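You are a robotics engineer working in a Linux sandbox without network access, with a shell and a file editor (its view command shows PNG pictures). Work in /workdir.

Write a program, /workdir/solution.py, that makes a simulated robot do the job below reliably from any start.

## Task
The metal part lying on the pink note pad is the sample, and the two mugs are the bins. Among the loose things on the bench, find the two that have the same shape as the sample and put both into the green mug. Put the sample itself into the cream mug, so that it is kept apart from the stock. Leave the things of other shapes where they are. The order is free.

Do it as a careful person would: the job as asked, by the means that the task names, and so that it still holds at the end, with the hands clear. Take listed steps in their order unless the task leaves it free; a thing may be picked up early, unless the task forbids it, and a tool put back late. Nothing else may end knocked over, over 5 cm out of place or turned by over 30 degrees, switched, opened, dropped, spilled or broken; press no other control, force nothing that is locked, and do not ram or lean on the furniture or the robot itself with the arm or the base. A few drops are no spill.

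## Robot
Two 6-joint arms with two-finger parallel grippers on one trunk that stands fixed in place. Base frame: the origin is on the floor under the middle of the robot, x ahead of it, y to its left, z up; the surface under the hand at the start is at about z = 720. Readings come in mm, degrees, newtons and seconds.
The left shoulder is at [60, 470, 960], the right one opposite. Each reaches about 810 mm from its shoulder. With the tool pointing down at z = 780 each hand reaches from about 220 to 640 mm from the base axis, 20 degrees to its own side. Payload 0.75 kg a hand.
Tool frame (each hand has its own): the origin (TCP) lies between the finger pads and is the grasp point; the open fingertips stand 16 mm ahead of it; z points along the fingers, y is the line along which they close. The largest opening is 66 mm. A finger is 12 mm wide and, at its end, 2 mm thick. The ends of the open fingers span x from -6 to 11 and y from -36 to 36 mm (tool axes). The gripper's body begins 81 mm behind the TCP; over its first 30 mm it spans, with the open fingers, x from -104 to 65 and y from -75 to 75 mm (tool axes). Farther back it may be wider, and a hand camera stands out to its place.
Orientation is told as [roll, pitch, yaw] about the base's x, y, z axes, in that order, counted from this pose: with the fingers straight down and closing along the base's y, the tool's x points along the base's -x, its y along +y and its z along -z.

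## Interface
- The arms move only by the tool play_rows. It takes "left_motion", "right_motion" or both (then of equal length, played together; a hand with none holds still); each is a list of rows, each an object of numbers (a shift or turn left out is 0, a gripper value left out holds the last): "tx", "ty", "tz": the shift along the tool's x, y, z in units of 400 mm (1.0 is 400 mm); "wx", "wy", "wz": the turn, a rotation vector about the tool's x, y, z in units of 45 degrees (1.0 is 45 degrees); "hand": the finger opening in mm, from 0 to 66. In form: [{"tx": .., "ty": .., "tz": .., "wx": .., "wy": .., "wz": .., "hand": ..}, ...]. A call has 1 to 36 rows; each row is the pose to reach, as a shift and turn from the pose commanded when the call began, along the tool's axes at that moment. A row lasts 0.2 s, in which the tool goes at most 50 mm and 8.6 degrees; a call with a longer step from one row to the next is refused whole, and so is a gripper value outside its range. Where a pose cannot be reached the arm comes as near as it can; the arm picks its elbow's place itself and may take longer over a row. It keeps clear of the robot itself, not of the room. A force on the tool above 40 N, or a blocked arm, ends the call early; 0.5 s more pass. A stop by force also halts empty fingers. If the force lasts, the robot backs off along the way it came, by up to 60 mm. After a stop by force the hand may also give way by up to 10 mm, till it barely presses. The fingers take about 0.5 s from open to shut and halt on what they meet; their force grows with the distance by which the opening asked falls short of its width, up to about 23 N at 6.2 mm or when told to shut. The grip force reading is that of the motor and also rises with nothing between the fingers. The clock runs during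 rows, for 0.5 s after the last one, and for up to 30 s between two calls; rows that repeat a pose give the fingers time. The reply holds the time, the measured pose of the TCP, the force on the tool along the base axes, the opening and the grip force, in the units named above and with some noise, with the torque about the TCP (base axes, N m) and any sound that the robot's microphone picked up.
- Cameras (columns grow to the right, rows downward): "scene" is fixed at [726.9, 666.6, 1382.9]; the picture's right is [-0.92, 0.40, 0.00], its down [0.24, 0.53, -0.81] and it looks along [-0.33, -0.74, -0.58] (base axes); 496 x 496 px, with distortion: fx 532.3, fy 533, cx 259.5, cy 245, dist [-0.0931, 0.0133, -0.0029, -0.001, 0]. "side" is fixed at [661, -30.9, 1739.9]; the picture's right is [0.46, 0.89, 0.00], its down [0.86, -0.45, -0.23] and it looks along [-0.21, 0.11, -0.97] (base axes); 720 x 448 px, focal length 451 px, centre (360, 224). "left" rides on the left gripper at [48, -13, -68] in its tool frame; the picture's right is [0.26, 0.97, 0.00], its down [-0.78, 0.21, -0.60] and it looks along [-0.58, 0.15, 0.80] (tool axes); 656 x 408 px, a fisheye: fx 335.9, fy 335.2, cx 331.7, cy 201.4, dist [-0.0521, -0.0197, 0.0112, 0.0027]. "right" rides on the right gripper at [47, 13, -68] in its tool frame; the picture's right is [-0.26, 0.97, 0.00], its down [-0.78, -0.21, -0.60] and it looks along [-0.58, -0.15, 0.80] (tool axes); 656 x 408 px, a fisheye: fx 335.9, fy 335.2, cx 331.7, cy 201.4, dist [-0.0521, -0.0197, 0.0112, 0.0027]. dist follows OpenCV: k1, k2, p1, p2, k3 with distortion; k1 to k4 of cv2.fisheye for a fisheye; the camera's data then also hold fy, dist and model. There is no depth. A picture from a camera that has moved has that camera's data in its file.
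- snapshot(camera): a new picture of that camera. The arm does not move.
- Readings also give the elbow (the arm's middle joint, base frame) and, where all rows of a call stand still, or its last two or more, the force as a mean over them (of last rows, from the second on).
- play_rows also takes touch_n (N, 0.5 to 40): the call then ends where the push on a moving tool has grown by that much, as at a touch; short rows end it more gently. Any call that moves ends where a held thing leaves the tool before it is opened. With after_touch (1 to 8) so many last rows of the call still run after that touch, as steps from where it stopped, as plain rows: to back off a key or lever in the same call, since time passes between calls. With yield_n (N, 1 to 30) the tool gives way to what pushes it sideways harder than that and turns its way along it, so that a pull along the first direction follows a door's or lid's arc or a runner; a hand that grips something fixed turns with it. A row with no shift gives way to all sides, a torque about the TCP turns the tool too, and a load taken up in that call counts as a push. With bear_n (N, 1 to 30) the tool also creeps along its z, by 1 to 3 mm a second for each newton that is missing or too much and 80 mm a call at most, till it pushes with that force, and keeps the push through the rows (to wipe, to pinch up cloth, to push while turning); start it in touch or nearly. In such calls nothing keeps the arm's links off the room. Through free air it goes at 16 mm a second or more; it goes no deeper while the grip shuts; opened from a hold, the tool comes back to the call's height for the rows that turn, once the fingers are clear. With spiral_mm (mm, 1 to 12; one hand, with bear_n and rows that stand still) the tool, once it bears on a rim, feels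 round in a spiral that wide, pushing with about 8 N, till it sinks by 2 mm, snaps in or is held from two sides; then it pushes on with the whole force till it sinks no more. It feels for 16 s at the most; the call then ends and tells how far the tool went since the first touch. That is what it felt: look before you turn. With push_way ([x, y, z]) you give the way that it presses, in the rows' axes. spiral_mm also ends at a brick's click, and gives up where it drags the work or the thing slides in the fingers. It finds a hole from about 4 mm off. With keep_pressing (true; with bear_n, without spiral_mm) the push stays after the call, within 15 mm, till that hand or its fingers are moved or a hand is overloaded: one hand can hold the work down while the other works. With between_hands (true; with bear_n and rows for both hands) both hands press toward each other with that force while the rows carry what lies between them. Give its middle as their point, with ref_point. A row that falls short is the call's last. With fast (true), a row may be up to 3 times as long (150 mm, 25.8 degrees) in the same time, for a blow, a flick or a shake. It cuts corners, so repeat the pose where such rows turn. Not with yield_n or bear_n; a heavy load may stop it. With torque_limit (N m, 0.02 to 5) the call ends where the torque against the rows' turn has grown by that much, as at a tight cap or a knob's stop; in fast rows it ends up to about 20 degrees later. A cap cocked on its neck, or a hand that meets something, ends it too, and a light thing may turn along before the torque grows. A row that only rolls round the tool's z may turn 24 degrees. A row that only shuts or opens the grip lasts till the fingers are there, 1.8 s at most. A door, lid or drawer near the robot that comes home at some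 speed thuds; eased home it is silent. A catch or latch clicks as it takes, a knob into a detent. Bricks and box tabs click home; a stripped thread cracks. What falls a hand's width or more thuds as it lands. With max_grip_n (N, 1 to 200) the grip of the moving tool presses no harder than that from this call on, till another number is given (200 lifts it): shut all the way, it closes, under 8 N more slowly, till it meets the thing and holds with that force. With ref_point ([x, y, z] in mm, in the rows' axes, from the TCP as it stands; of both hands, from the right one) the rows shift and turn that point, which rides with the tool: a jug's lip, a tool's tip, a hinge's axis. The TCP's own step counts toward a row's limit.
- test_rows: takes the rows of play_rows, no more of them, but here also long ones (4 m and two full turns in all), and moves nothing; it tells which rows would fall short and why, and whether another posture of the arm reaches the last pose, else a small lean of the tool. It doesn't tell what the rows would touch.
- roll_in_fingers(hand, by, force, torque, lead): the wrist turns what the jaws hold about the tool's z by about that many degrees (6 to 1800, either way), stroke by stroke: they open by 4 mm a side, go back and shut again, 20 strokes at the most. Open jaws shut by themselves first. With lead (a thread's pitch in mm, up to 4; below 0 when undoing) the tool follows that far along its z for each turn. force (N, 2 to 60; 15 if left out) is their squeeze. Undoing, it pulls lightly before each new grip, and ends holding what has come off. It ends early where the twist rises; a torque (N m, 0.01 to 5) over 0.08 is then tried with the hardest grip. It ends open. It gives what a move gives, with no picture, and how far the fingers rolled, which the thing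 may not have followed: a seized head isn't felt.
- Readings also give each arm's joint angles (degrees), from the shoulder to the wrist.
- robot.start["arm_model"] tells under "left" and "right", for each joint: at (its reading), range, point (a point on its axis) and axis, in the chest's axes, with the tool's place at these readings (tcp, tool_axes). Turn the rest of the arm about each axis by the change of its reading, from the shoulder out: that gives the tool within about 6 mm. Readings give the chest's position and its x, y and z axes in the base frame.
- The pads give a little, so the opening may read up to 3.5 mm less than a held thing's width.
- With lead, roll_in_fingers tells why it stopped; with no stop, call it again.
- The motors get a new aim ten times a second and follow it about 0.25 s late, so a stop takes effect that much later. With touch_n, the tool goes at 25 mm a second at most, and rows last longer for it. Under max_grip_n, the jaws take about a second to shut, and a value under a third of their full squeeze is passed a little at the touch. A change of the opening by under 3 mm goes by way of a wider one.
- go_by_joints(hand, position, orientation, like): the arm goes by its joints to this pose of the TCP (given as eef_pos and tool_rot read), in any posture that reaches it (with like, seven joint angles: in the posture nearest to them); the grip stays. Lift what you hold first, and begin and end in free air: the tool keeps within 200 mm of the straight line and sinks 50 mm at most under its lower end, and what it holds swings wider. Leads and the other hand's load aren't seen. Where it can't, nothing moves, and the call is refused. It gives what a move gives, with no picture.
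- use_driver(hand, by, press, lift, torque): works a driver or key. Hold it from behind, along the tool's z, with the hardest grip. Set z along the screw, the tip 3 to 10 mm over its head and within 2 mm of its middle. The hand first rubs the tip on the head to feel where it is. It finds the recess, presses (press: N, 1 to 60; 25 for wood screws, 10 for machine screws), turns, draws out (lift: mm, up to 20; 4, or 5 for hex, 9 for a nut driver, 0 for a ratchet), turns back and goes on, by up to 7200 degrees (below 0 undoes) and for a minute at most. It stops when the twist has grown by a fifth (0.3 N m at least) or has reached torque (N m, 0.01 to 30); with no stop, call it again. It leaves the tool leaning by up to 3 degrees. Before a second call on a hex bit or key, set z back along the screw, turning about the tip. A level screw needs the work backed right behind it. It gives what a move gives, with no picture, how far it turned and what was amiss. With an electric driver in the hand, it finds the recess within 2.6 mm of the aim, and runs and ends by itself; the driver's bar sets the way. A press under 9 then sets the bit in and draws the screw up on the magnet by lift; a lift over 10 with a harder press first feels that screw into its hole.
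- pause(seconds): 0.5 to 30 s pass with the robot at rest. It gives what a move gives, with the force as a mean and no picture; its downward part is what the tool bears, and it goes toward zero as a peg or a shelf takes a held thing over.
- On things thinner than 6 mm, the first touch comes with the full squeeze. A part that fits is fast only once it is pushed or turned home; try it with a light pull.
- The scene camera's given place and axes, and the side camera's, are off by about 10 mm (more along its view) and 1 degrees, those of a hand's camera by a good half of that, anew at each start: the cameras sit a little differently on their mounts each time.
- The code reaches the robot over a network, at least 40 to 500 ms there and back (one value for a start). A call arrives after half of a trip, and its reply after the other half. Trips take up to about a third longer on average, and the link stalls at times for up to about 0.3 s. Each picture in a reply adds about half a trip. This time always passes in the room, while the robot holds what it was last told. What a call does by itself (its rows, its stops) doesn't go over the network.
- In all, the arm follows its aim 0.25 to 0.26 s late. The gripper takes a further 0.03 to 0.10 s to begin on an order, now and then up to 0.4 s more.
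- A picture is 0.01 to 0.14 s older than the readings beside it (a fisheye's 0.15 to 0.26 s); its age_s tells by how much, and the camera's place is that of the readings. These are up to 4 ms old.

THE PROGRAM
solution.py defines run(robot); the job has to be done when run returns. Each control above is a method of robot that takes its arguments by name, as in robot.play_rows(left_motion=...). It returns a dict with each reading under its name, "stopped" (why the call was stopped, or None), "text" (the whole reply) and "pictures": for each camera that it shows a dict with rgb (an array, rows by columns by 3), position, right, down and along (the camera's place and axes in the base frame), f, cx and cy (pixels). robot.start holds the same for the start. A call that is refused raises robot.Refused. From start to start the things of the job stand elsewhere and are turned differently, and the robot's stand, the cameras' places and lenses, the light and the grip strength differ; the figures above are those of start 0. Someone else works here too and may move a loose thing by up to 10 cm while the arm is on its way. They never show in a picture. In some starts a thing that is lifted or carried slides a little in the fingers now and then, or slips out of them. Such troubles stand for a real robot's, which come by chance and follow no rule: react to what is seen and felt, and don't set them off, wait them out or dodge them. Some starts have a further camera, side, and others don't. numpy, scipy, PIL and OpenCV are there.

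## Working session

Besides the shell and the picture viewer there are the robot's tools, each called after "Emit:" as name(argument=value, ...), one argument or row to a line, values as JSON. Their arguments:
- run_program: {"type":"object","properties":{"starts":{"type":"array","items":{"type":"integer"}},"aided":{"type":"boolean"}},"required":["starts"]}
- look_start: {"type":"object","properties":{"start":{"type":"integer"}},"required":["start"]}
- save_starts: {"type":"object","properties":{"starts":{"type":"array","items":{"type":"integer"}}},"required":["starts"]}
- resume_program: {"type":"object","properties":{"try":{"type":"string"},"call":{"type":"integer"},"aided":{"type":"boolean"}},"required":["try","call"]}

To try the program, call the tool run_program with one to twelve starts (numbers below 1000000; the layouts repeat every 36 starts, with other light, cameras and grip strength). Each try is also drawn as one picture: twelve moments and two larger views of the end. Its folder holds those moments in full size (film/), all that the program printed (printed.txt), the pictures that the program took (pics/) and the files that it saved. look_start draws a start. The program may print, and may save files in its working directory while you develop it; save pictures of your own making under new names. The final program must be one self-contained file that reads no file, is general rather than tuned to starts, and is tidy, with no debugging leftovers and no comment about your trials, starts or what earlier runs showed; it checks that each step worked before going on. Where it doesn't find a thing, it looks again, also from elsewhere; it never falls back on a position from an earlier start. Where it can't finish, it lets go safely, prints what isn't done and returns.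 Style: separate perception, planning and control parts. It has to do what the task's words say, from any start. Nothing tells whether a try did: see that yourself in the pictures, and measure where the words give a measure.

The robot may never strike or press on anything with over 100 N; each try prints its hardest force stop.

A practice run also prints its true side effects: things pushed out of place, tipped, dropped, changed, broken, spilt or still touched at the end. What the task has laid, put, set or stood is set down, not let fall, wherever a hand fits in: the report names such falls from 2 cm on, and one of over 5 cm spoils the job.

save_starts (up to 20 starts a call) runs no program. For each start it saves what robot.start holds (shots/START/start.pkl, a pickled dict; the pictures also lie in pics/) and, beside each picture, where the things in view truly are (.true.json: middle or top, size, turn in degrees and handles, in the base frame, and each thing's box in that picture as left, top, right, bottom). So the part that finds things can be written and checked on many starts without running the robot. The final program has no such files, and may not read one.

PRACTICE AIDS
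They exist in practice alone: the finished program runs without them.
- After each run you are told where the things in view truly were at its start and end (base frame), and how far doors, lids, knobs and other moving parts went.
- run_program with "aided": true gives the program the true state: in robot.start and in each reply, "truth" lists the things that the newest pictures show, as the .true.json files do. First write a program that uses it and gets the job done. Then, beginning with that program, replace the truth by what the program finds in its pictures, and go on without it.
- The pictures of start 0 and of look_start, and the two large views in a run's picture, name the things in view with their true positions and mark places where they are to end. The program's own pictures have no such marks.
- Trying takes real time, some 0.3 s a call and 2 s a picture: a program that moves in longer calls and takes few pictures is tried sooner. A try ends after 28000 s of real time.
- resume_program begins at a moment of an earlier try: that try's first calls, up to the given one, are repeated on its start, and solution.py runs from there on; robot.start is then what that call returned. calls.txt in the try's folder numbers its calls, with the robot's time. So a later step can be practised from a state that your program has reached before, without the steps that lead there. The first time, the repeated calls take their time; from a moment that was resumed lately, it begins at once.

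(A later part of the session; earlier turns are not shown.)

View /tmp/a.png

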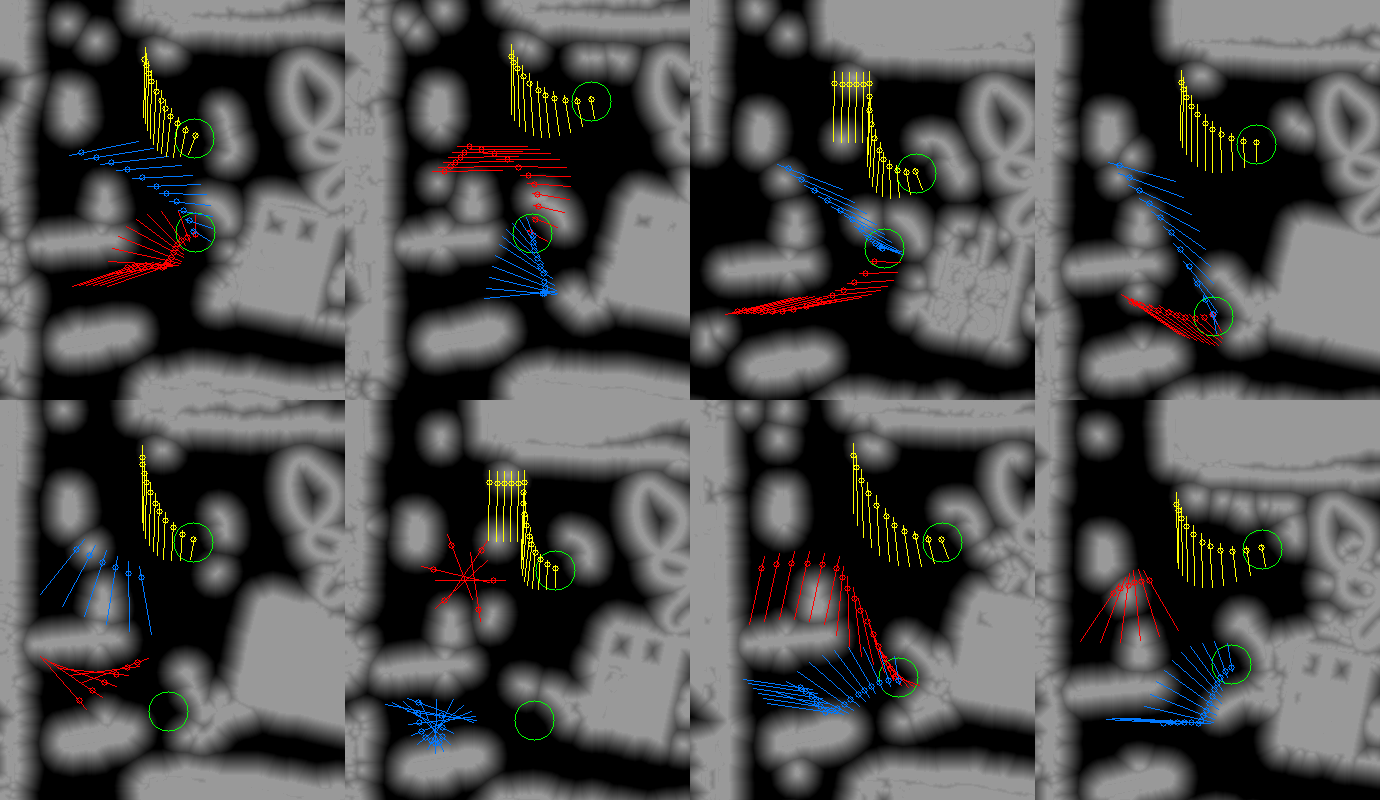

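```bash
cd /workdir; wc -l src/*.py; cat src/a_geometry.py src/b_calib.py
```

```text
  213 src/a_geometry.py
  308 src/b_calib.py
  454 src/c_things.py
  334 src/d_plan.py
  134 src/e_control.py
  355 src/f_job.py
 1798 total
"""Put the two spoons that match the sample into the green mug and the sample into the cream mug.

Parts: geometry, arm model, perception, planning, control, and the job that ties them together.
Lengths are in mm and angles in degrees. A pose is a 4 x 4 matrix in the base frame.
"""
import copy
import itertools
from dataclasses import dataclass, field

import cv2
import numpy as np
from scipy import ndimage, sparse
from scipy.optimize import least_squares, linear_sum_assignment
from scipy.sparse.csgraph import connected_components
from scipy.sparse.linalg import spsolve
from scipy.spatial.transform import Rotation

SIDES = ("left", "right")
BENCH_Z = 720.0
FULL_OPENING = 66.0
# Two corners of the slab that the arms stand on.
PLATFORM = (np.array([-400.0, -700.0, 770.0]), np.array([175.0, 700.0, 834.0]))


# ======================================================================================
# Geometry
# ======================================================================================

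def shift(x=0.0, y=0.0, z=0.0):
    """A pure shift; arrays give a stack of poses."""
    offset = np.stack(np.broadcast_arrays(x, y, z), -1)
    pose = np.tile(np.eye(4), offset.shape[:-1] + (1, 1))
    pose[..., :3, 3] = offset
    return pose


def turn(axis, angle):
    """A pure turn about "x", "y" or "z"; an array gives a stack of poses."""
    i, j = {"x": (1, 2), "y": (2, 0), "z": (0, 1)}[axis]
    angle = np.radians(angle)
    pose = np.tile(np.eye(4), np.shape(angle) + (1, 1))
    pose[..., i, i] = pose[..., j, j] = np.cos(angle)
    pose[..., j, i] = np.sin(angle)
    pose[..., i, j] = -np.sin(angle)
    return pose


def make_pose(position, axes):
    pose = shift(*np.moveaxis(np.asarray(position, float), -1, 0))
    pose[..., :3, :3] = axes
    return pose


def nudge(values):
    """The pose given by a shift and a rotation vector, six numbers in all."""
    return make_pose(values[:3], Rotation.from_rotvec(values[3:], degrees=True).as_matrix())


def turn_vector(pose):
    return Rotation.from_matrix(pose[..., :3, :3]).as_rotvec(degrees=True)


def place(pose):
    return pose[..., :3, 3]


def transform(pose, points):
    """Points (n, 3) carried by a pose, or by each of a stack of poses."""
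    return points @ np.swapaxes(pose[..., :3, :3], -1, -2) + pose[..., None, :3, 3]


def length(vectors):
    return np.sqrt(np.einsum("...i,...i->...", vectors, vectors))


def unit(vectors):
    return vectors / (length(vectors)[..., None] + 1e-12)


def bearing_of(vectors):
    return np.degrees(np.arctan2(vectors[..., 1], vectors[..., 0]))


def combinations(*values):
    """Every combination of the given values, as one flat array for each."""
    return [grid.ravel() for grid in np.meshgrid(*values, indexing="ij")]


inverse = np.linalg.inv
FINGERS_DOWN = turn("y", 180)


def pose_from_reading(position, angles):
    return make_pose(position, Rotation.from_euler("xyz", angles, degrees=True).as_matrix()) @ FINGERS_DOWN


def reading_angles(pose):
    return Rotation.from_matrix((pose @ FINGERS_DOWN)[:3, :3]).as_euler("xyz", degrees=True)


# ======================================================================================
# Arm model
# ======================================================================================

class ArmModel:
    """Kinematics of one arm, with the errors that calibration finds in its readings.

    Joints: waist, shoulder, elbow, forearm roll, wrist pitch and wrist roll.
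    """

    USED = [0, 1, 3, 4, 5, 6]
    # The errors and how large each may be: joint zeros, sag, place of the base, seat of the camera.
    ZERO, SAG, BASE, SEAT = slice(0, 6), slice(6, 10), slice(10, 13), slice(13, 19)
    SPREAD = np.array([1.2, 0.6, 0.6, 3, 3, 3] + [0.25] * 4 + [1.5] * 3 + [0.5, 0.5, 0.7, 0.25, 0.25, 0.25])

    def __init__(self, start, side):
        model = start["arm_model"][side]
        chest = np.array(start["chest position"])
        points = np.array(model["point"]) + chest
        self.side = side
        self.outward = 1 if side == "left" else -1
        self.shoulder = points[1]
        upper = points[3] - points[1]
        self.upper, self.fore = length(upper), length(points[5] - points[3])
        self.hand = length(np.array(model["tcp"]) + chest - points[5])
        self.signs = np.array([-self.outward, 1, 1, -self.outward, 1, -self.outward])
        ahead = turn("z", self.signs[0] * model["at"][0])[:3, 0]
        self.crook = np.degrees(np.arctan2(upper @ ahead, upper[2])) - model["at"][1]
        self.limits = np.sort(np.array(model["range"])[self.USED] * self.signs[:, None]).T
        self.errors = np.zeros(len(self.SPREAD))
        self.mount = inverse(self.read_pose(start)) @ camera_pose(start["pictures"][side])

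    def read_joints(self, reply):
        return np.array(reply[self.side + "_joint angles"])[self.USED] * self.signs

    def read_pose(self, reply):
        return pose_from_reading(reply[self.side + "_eef_pos"], reply[self.side + "_tool_rot"])

    def robot_joints(self, joints):
        return np.insert(joints * self.signs, 2, 0.0).tolist()

    def frames(self, joints):
        """Poses of the elbow, the wrist and the tool."""
        q = np.moveaxis(joints, -1, 0)
        elbow = (shift(*self.shoulder) @ turn("z", q[0]) @ turn("y", q[1] + self.crook)
                 @ shift(z=self.upper))
        wrist = elbow @ turn("y", q[2] - self.crook) @ shift(z=self.fore) @ turn("z", q[3])
        return elbow, wrist, wrist @ turn("y", q[4]) @ turn("z", q[5]) @ shift(z=self.hand)

    def forward(self, joints):
        return self.frames(joints)[2]

    def solve(self, pose, bend=1):
        """Joints that read as this pose, the wrist bent to the given sign; NaN out of reach."""
        wrist = place(pose) - self.hand * pose[..., :3, 2] - self.shoulder
        cosine = (length(wrist) ** 2 - self.upper ** 2 - self.fore ** 2) / (2 * self.upper * self.fore)
        elbow = np.arccos(np.where(abs(cosine) < 1, cosine, np.nan))
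        lean = np.degrees(np.arctan2(length(wrist[..., :2]), wrist[..., 2])
                          - np.arctan2(self.fore * np.sin(elbow), self.upper + self.fore * np.cos(elbow)))
        elbow = np.degrees(elbow)
        waist = np.degrees(np.arctan2(wrist[..., 1], wrist[..., 0]))
        rest = turn("y", -lean - elbow) @ turn("z", -waist) @ pose
        hand = np.degrees([np.arctan2(bend * rest[..., 1, 2], bend * rest[..., 0, 2]),
                           bend * np.arccos(np.clip(rest[..., 2, 2], -1, 1)),
                           np.arctan2(bend * rest[..., 2, 1], -bend * rest[..., 2, 0])])
        return np.stack([waist, lean - self.crook, elbow + self.crook, *hand], -1)

    def levers(self, joints):
        """Lever of the arm's weight about the shoulder, elbow, forearm roll and wrist pitch."""
        elbow, wrist, tool = self.frames(joints)
        weight = place(wrist) + 90 * tool[..., :3, 2]

        def lever(point, pivot, axis):
            return np.cross(point - pivot, axis)[..., 2]

        across = elbow[..., :3, 1]
        return np.stack([lever(weight, self.shoulder, across) + 0.8 * lever(place(elbow), self.shoulder, across),
                         lever(weight, place(elbow), across),
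                         lever(weight, place(wrist), wrist[..., :3, 2]),
                         lever(weight, place(wrist), wrist[..., :3, 1])], -1)

    def joint_errors(self, joints, errors):
        sag = np.zeros(np.shape(joints))
        sag[..., 1:5] = errors[self.SAG] * self.levers(joints) / [500, 300, 90, 90]
        return errors[self.ZERO] + sag

    def true_pose(self, joints, errors=None):
        """Where the tool really is when the joints read like this."""
        errors = self.errors if errors is None else errors
        return shift(*errors[self.BASE]) @ self.forward(joints + self.joint_errors(joints, errors))

    def true_camera(self, joints, errors=None):
        errors = self.errors if errors is None else errors
        return self.true_pose(joints, errors) @ nudge(errors[self.SEAT]) @ self.mount

    def joints_for(self, pose, bend=1):
        """The joint readings at which the tool really has this pose."""
        joints = self.solve(shift(*-self.errors[self.BASE]) @ pose, bend)
        return joints - self.joint_errors(joints, self.errors)

    def exact_joints(self, reply):
        """The joint readings, their rounding taken out by the finer reading of the tool's place."""
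        rounded = self.read_joints(reply)
        solved = self.solve(self.read_pose(reply), 1 if rounded[4] >= 0 else -1)
        return solved if np.all(abs(solved - rounded) < 1) else rounded

    def slack(self, joints):
        """Distance of the joints from their nearest limit; negative out of reach."""
        room = np.minimum(joints - self.limits[0], self.limits[1] - joints)
        room[..., 2] = joints[..., 2] - self.crook - 10
        return np.nan_to_num(room.min(-1), nan=-1.0)


# ======================================================================================
# Perception: pictures and calibration
# ======================================================================================

# One finger in the tool frame, y counted from its inner face: outline edges and convex pieces.
FINGER_EDGES = np.array([[[19.64, 21.87, -37.6], [7.63, 1.47, 17.41]],
                         [[7.95, 0.2, 17.4], [-2.06, -0.47, 15.68]],
                         [[-1.84, -0.29, 15.68], [-26.05, 6.37, -53.36]]])
FINGER_PIECES = [
    np.array([[-1.8, -0.3, 15.7], [-26, 6.4, -53], [7.6, 1.5, 17.5], [19.6, 22, -38], [7.7, 0.3, 17.5],
              [19.4, 5, -39], [-19, 27, -53]]),
    np.array([[x, y, z] for y in (6.0, 33.0) for x, z in
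              [(19, -39), (26, -44), (28, -50), (25, -57), (16, -64), (11, -90), (-23, -90), (-23, -53)]])]


def camera_pose(picture):
    axes = np.array([picture["right"], picture["down"], picture["along"]], float).T
    return make_pose(picture["position"], Rotation.from_matrix(axes).as_matrix())


def sample(image, pixels):
    """Values of an image at pixel positions of any shape; zero outside it."""
    flat = pixels.reshape(-1, 2).astype(np.float32)
    rows = np.pad(flat, ((0, -len(flat) % 1024), (0, 0))).reshape(-1, 1024, 2)
    values = cv2.remap(image, rows, None, cv2.INTER_LINEAR)
    return values.reshape((-1,) + image.shape[2:])[:len(flat)].reshape(pixels.shape[:-1] + image.shape[2:])


def blur(image, sigma):
    return cv2.GaussianBlur(image, (0, 0), sigma)


def gradient(image):
    """Slopes along columns and rows, in a new last axis."""
    return np.stack([cv2.Scharr(image, -1, 1, 0), cv2.Scharr(image, -1, 0, 1)], -1) / 32


def edge_field(colour, mask):
    """Edge directions as doubled-angle vectors: of length near 1 on clear edges, near 0 in the grain."""
    across, down = np.moveaxis(gradient(blur(colour, 0.8)), -1, 0)
    xx, yy, xy = (np.einsum("ijk,ijk->ij", a, b) for a, b in ((across, across), (down, down), (across, down)))
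    grain = np.percentile((xx + yy)[mask > 0][::7], 35) if mask.any() else 0
    return np.stack([xx - yy, 2 * xy], -1) * (mask / (xx + yy + 12 * grain + 1e-3))[..., None].astype(np.float32)


class Lens:
    """The fisheye lens of a hand camera."""

    def __init__(self, picture):
        self.focal = np.array([picture["f"], picture["fy"]])
        self.centre = np.array([picture["cx"], picture["cy"]])
        self.series = list(picture["dist"])[::-1] + [1.0]
        self.shape = picture["rgb"].shape[:2]

    def project(self, points):
        radius = length(points[..., :2]) + 1e-9
        angle = np.minimum(np.arctan2(radius, points[..., 2]), 1.5)
        scale = angle * np.polyval(self.series, angle ** 2) / radius
        return points[..., :2] * scale[..., None] * self.focal + self.centre

    def field(self):
        """The part of the picture inside the lens's dark border."""
        rows, columns = np.indices(self.shape)
        inside = np.hypot(columns - self.centre[0], rows - self.centre[1]) < 0.51 * self.shape[1]
        return cv2.erode(inside.astype(np.uint8), np.ones((5, 5)), borderValue=0)

    def hide(self, mask, corners):
        """Clear from a mask what a convex body, given in the camera's frame, covers."""
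        steps = np.linspace(0, 1, 7)[:, None, None, None]
        points = (corners[:, None] * steps + corners[None] * (1 - steps)).reshape(-1, 3)
        points = points[points[:, 2] > 1]
        if len(points):
            cv2.fillConvexPoly(mask, cv2.convexHull(self.project(points).astype(np.int32)), 0)


def finger_pieces(opening, signs=(-1, 1)):
    return [(piece + [0, opening / 2, 0]) * [1, sign, 1] for piece in FINGER_PIECES for sign in signs]


class View:
    """One picture of a hand camera, in logarithms, where light and colour cast only add."""

    def __init__(self, picture, model, joints, opening):
        self.rgb = np.asarray(picture["rgb"])
        self.colour = np.log(self.rgb.astype(np.float32) + 12)
        self.lens = Lens(picture)
        self.model, self.joints, self.opening = model, joints, opening
        self.mouth = None
        self.locate()
        self.cast = np.median(self.colour[self.free > 0][::11], 0)

    def locate(self):
        """Work out, with the present calibration, the camera's pose and what the fingers leave free."""
        self.pose = self.model.true_camera(self.joints)
        self.free = self.lens.field()
        # What the fingers hold lies in front of the farther one.
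        signs = (-1, 1) if self.opening > 15 else [np.sign(place(self.model.mount)[1])]
        tool = self.pose @ inverse(self.model.mount)
        self.cover([transform(tool, piece) for piece in finger_pieces(self.opening, signs)])

    def cover(self, bodies):
        uncovered = np.ones(self.lens.shape, np.uint8)
        for corners in bodies:
            self.lens.hide(uncovered, transform(inverse(self.pose), corners))
        self.free = (self.free * cv2.erode(uncovered, np.ones((9, 9)))).astype(np.float32)
        self.edges = []

    def past(self, bodies, mouth=None):
        """This view without what convex bodies cover, or a wall below a round mouth (middle, radius)."""
        view = copy.copy(self)
        view.mouth = mouth
        view.cover(bodies)
        return view

    def project(self, points):
        return self.lens.project((points - place(self.pose)) @ self.pose[:3, :3])

    def sees(self, points, pixels):
        """Whether points are in the picture and hidden neither by the fingers nor by the platform."""
        rise = place(self.pose) - points
        overhang = PLATFORM[1] - points
        behind = (overhang[..., 0] > 0) & (overhang[..., 0] * rise[..., 2] > overhang[..., 2] * rise[..., 0])
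        if self.mouth:
            offset = points - self.mouth[0]
            crossing = offset - rise * offset[..., 2:] / rise[..., 2:]
            behind |= (offset[..., 2] < 0) & (length(crossing) > self.mouth[1])
        return (sample(self.free, pixels) > 0.99) & ~behind

    def edge_support(self, points, tangents, tolerance):
        """How clearly edges run along the tangents, within so many mm of the points; and which are seen."""
        if not self.edges:
            self.edges = [edge_field(self.colour, self.free)]
            for _ in range(4):
                self.edges.append(cv2.pyrDown(self.edges[-1]))
        distance = length(points.reshape(-1, 3).mean(0) - place(self.pose))
        level = int(np.clip(np.round(np.log2(tolerance * self.lens.focal[0] / distance / 0.7)), 0, 4))
        pixels = self.project(points)
        x, y = np.moveaxis(unit(self.project(points + tangents) - pixels), -1, 0)
        edges, seen = sample(self.edges[level], pixels / 2 ** level), self.sees(points, pixels)
        return (edges[..., 0] * (y * y - x * x) - edges[..., 1] * 2 * x * y) * seen, seen


class Sheet:
    """A level grid on which views are laid out: columns run along x and rows along y."""

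    def __init__(self, low, high, step, height):
        self.low, self.step, self.height = np.array(low, float), step, height
        x, y = np.meshgrid(np.arange(low[0], high[0], step), np.arange(low[1], high[1], step))
        self.points = np.stack([x, y, np.full(x.shape, height)], -1)

    def cells(self, points):
        return (points[..., :2] - self.low) / self.step

    def position(self, cells):
        flat = self.low + np.asarray(cells) * self.step
        return np.concatenate([flat, np.full(flat.shape[:-1] + (1,), self.height)], -1)

    def lay(self, view, flattest=30):
        """The pixel of each cell in a view, and whether the view sees that cell steeply enough."""
        pixels = view.project(self.points)
        steep = unit(place(view.pose) - self.points)[..., 2] > np.sin(np.radians(flattest))
        return pixels, steep & view.sees(self.points, pixels)


WORK_AREA = ((110, -470), (900, 470))


def fit_mount(views):
    """The camera's pose on the hand, from the outline of the open fingers in its pictures."""
    lens, given = views[0].lens, views[0].model.mount
    mean = np.mean([view.rgb.astype(np.float32).mean(-1) for view in views], 0)
    field = lens.field().astype(np.float32)
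    points, tangents = [], []
    for (first, last), count in zip(FINGER_EDGES + [0, views[0].opening / 2, 0], (20, 8, 20)):
        for sign in (-1, 1):
            points.append(np.linspace(first, last, count + 2)[1:-1] * [1, sign, 1])
            tangents.append(np.tile(sign * unit(last - first) * [1, sign, 1], (count, 1)))
    points, tangents = np.vstack(points), np.vstack(tangents)

    def outline(mount):
        pixels = lens.project(transform(inverse(mount), points))
        along = unit(lens.project(transform(inverse(mount), points + tangents)) - pixels)
        return pixels, along[..., ::-1] * [-1, 1]

    lateral = np.arange(-12.0, 12.1)
    mounts = given @ shift(*combinations(lateral, lateral, np.arange(-19.5, 20, 1.5)))
    pixels, outward = outline(mounts)
    slopes = gradient(blur(np.log(mean + 12), 2.5)) * field[..., None]
    rise = (sample(slopes, pixels) * outward).sum(-1)
    mount = mounts[np.tanh(rise / 0.03).mean(-1).argmax()]

    slopes = gradient(blur(mean, 0.8))
    offset = np.r_[place(inverse(given) @ mount), 0, 0, 0]
    for span in (7, 4, 2.5):
        pixels, outward = outline(given @ nudge(offset))
        probes = pixels[:, None] + np.arange(-span, span + 0.01, 0.25)[:, None] * outward[:, None]
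        rise = np.maximum((sample(slopes, probes) * outward[:, None]).sum(-1), 1e-3) ** 4
        edge = (probes * rise[..., None]).sum(1) / rise.sum(1)[:, None]
        seen = sample(field, probes).min(1) > 0.99

        def misfit(values):
            gaps = ((outline(given @ nudge(values))[0] - edge) * outward).sum(-1)[seen]
            return np.r_[gaps, 2 * values / [5, 5, 8, 0.5, 0.5, 0.5]]

        offset = least_squares(misfit, offset, loss="soft_l1").x
    return given @ nudge(offset)


def landmarks(view):
    """Distinct spots of the bench in a view: rough places, camera rays and descriptors."""
    sheet = Sheet(*WORK_AREA, 1.0, BENCH_Z + 5)
    pixels, seen = sheet.lay(view)
    weight = seen.astype(np.float32)
    grey = sample(view.colour.mean(-1), pixels)
    grey -= cv2.blur(grey * weight, (75, 75)) / (cv2.blur(weight, (75, 75)) + 1e-3)
    image = np.clip(grey * weight * 110 + 128, 0, 255).astype(np.uint8)
    sift = cv2.SIFT_create(contrastThreshold=0.015, edgeThreshold=8)
    spots = sift.detect(image, cv2.erode(seen.astype(np.uint8), np.ones((15, 15))))
    spots = {tuple(np.round(spot.pt)): spot for spot in spots if spot.size < 25}.values()
    spots = sorted(spots, key=lambda spot: -spot.response)[:500]
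    if len(spots) < 8:
        return None
    for spot in spots:
        spot.angle = 0
    spots, descriptors = sift.compute(image, spots)
    places = sheet.position([spot.pt for spot in spots])
    return places, unit(transform(inverse(view.pose), places)), descriptors


def match_landmarks(first, second):
    """Index pairs of the spots that two views have in common."""
    near = (length(first[0][:, None] - second[0][None]) < 110).astype(np.uint8)
    pairs = np.array([(found[0].queryIdx, found[0].trainIdx)
                      for found in cv2.BFMatcher().knnMatch(first[2], second[2], 2, near)
                      if len(found) == 2 and found[0].distance < 0.75 * found[1].distance], int).reshape(-1, 2)
    if len(pairs) < 8:
        return pairs[:0]
    _, agree = cv2.findHomography(first[0][pairs[:, 0], :2], second[0][pairs[:, 1], :2], cv2.RANSAC, 5)
    return pairs[agree.ravel() > 0] if agree is not None and agree.sum() >= 7 else pairs[:0]


def link_views(views):
    """Sightings of spots that several views share: view index, spot index, rough place and ray."""
    found = [(index, marks) for index, marks in enumerate(map(landmarks, views)) if marks]
    starts = np.cumsum([0] + [len(marks[0]) for _, marks in found])
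    links = np.vstack([np.zeros((0, 2), int)] + [match_landmarks(found[i][1], found[j][1]) + starts[[i, j]]
                                                 for i, j in itertools.combinations(range(len(found)), 2)])
    if not len(links):
        return None
    graph = sparse.coo_matrix((np.ones(len(links)), links.T), shape=(starts[-1],) * 2)
    spot = connected_components(graph, directed=False)[1]
    seen_in = np.repeat([index for index, _ in found], np.diff(starts))
    keep = np.bincount(spot)[spot] >= 2
    places, rays = (np.vstack([marks[k] for _, marks in found])[keep] for k in (0, 1))
    return seen_in[keep], np.unique(spot[keep], return_inverse=True)[1], places, rays


def adjust_bundle(models, views, sightings):
    """Bundle adjustment of both arms' errors; gives the number of sightings that fit, for each view."""
    seen_in, spot, places, rays = sightings
    spots = np.array([np.median(places[spot == index], 0) for index in range(spot.max() + 1)])
    size, count = len(ArmModel.SPREAD), len(spot)
    owner = np.array([models.index(view.model) for view in views])
    joints = np.array([view.joints for view in views])
    columns = np.hstack([owner[seen_in, None] * size + np.arange(size), 2 * size + spot[:, None] * 3 + np.arange(3)])
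    indices = (np.repeat(np.arange(3 * count), size + 3), np.repeat(columns, 3, 0).ravel())
    focal = views[0].lens.focal[0]
    for step in range(16):
        cameras, effects = np.zeros((len(views), 4, 4)), np.zeros((len(views), size, 6))
        for index, model in enumerate(models):
            own = owner == index
            cameras[own] = model.true_camera(joints[own])
            for k, change in enumerate(np.eye(size) * 0.01):
                moved = model.true_camera(joints[own], model.errors + change)
                effects[own, k] = np.hstack([place(moved) - place(cameras[own]),
                                             np.radians(turn_vector(moved @ inverse(cameras[own])))]) / 0.01
        lines = spots[spot] - place(cameras)[seen_in]
        expected, observed = unit(lines), np.einsum("nij,nj->ni", cameras[seen_in, :3, :3], rays)
        misses = (expected - observed) * focal
        weight = 1 / np.hypot(1, length(misses) / max(1.0, 30 * 0.6 ** step))
        by_spot = (np.eye(3) - expected[:, :, None] * expected[:, None]) / length(lines)[:, None, None]
        by_error = -effects[seen_in, :, :3] @ by_spot - np.cross(effects[seen_in, :, 3:], observed[:, None])
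        entries = np.concatenate([np.swapaxes(by_error, 1, 2), by_spot], 2) * (focal * weight)[:, None, None]
        jacobian = sparse.csr_matrix((entries.ravel(), indices))
        heights = spots[:, 2] - np.median(spots[:, 2])
        strays = np.r_[models[0].errors, models[1].errors, np.outer(heights, [0, 0, 1]).ravel()]
        stiffness = np.r_[np.tile(ArmModel.SPREAD, 2), np.tile([1e3, 1e3, 100], len(spots))] ** -2.0
        change = spsolve((jacobian.T @ jacobian + sparse.diags(stiffness)).tocsc(),
                         -jacobian.T @ (misses * weight[:, None]).ravel() - stiffness * strays)
        for index, model in enumerate(models):
            model.errors += change[index * size:(index + 1) * size]
        spots += change[2 * size:].reshape(-1, 3)
    return np.bincount(seen_in[length(misses) < 1.5], minlength=len(views))


def calibrate(models, views):
    """Find the arms' errors from what their views have in common; tells whether most views then agree."""
    for view in views:
        view.locate()
    sightings = link_views(views)
    if sightings is None:
        return False
    fitting = adjust_bundle(models, views, sightings)
    for view in views:
        view.locate()
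    return np.mean(fitting >= 5) > 0.5
```

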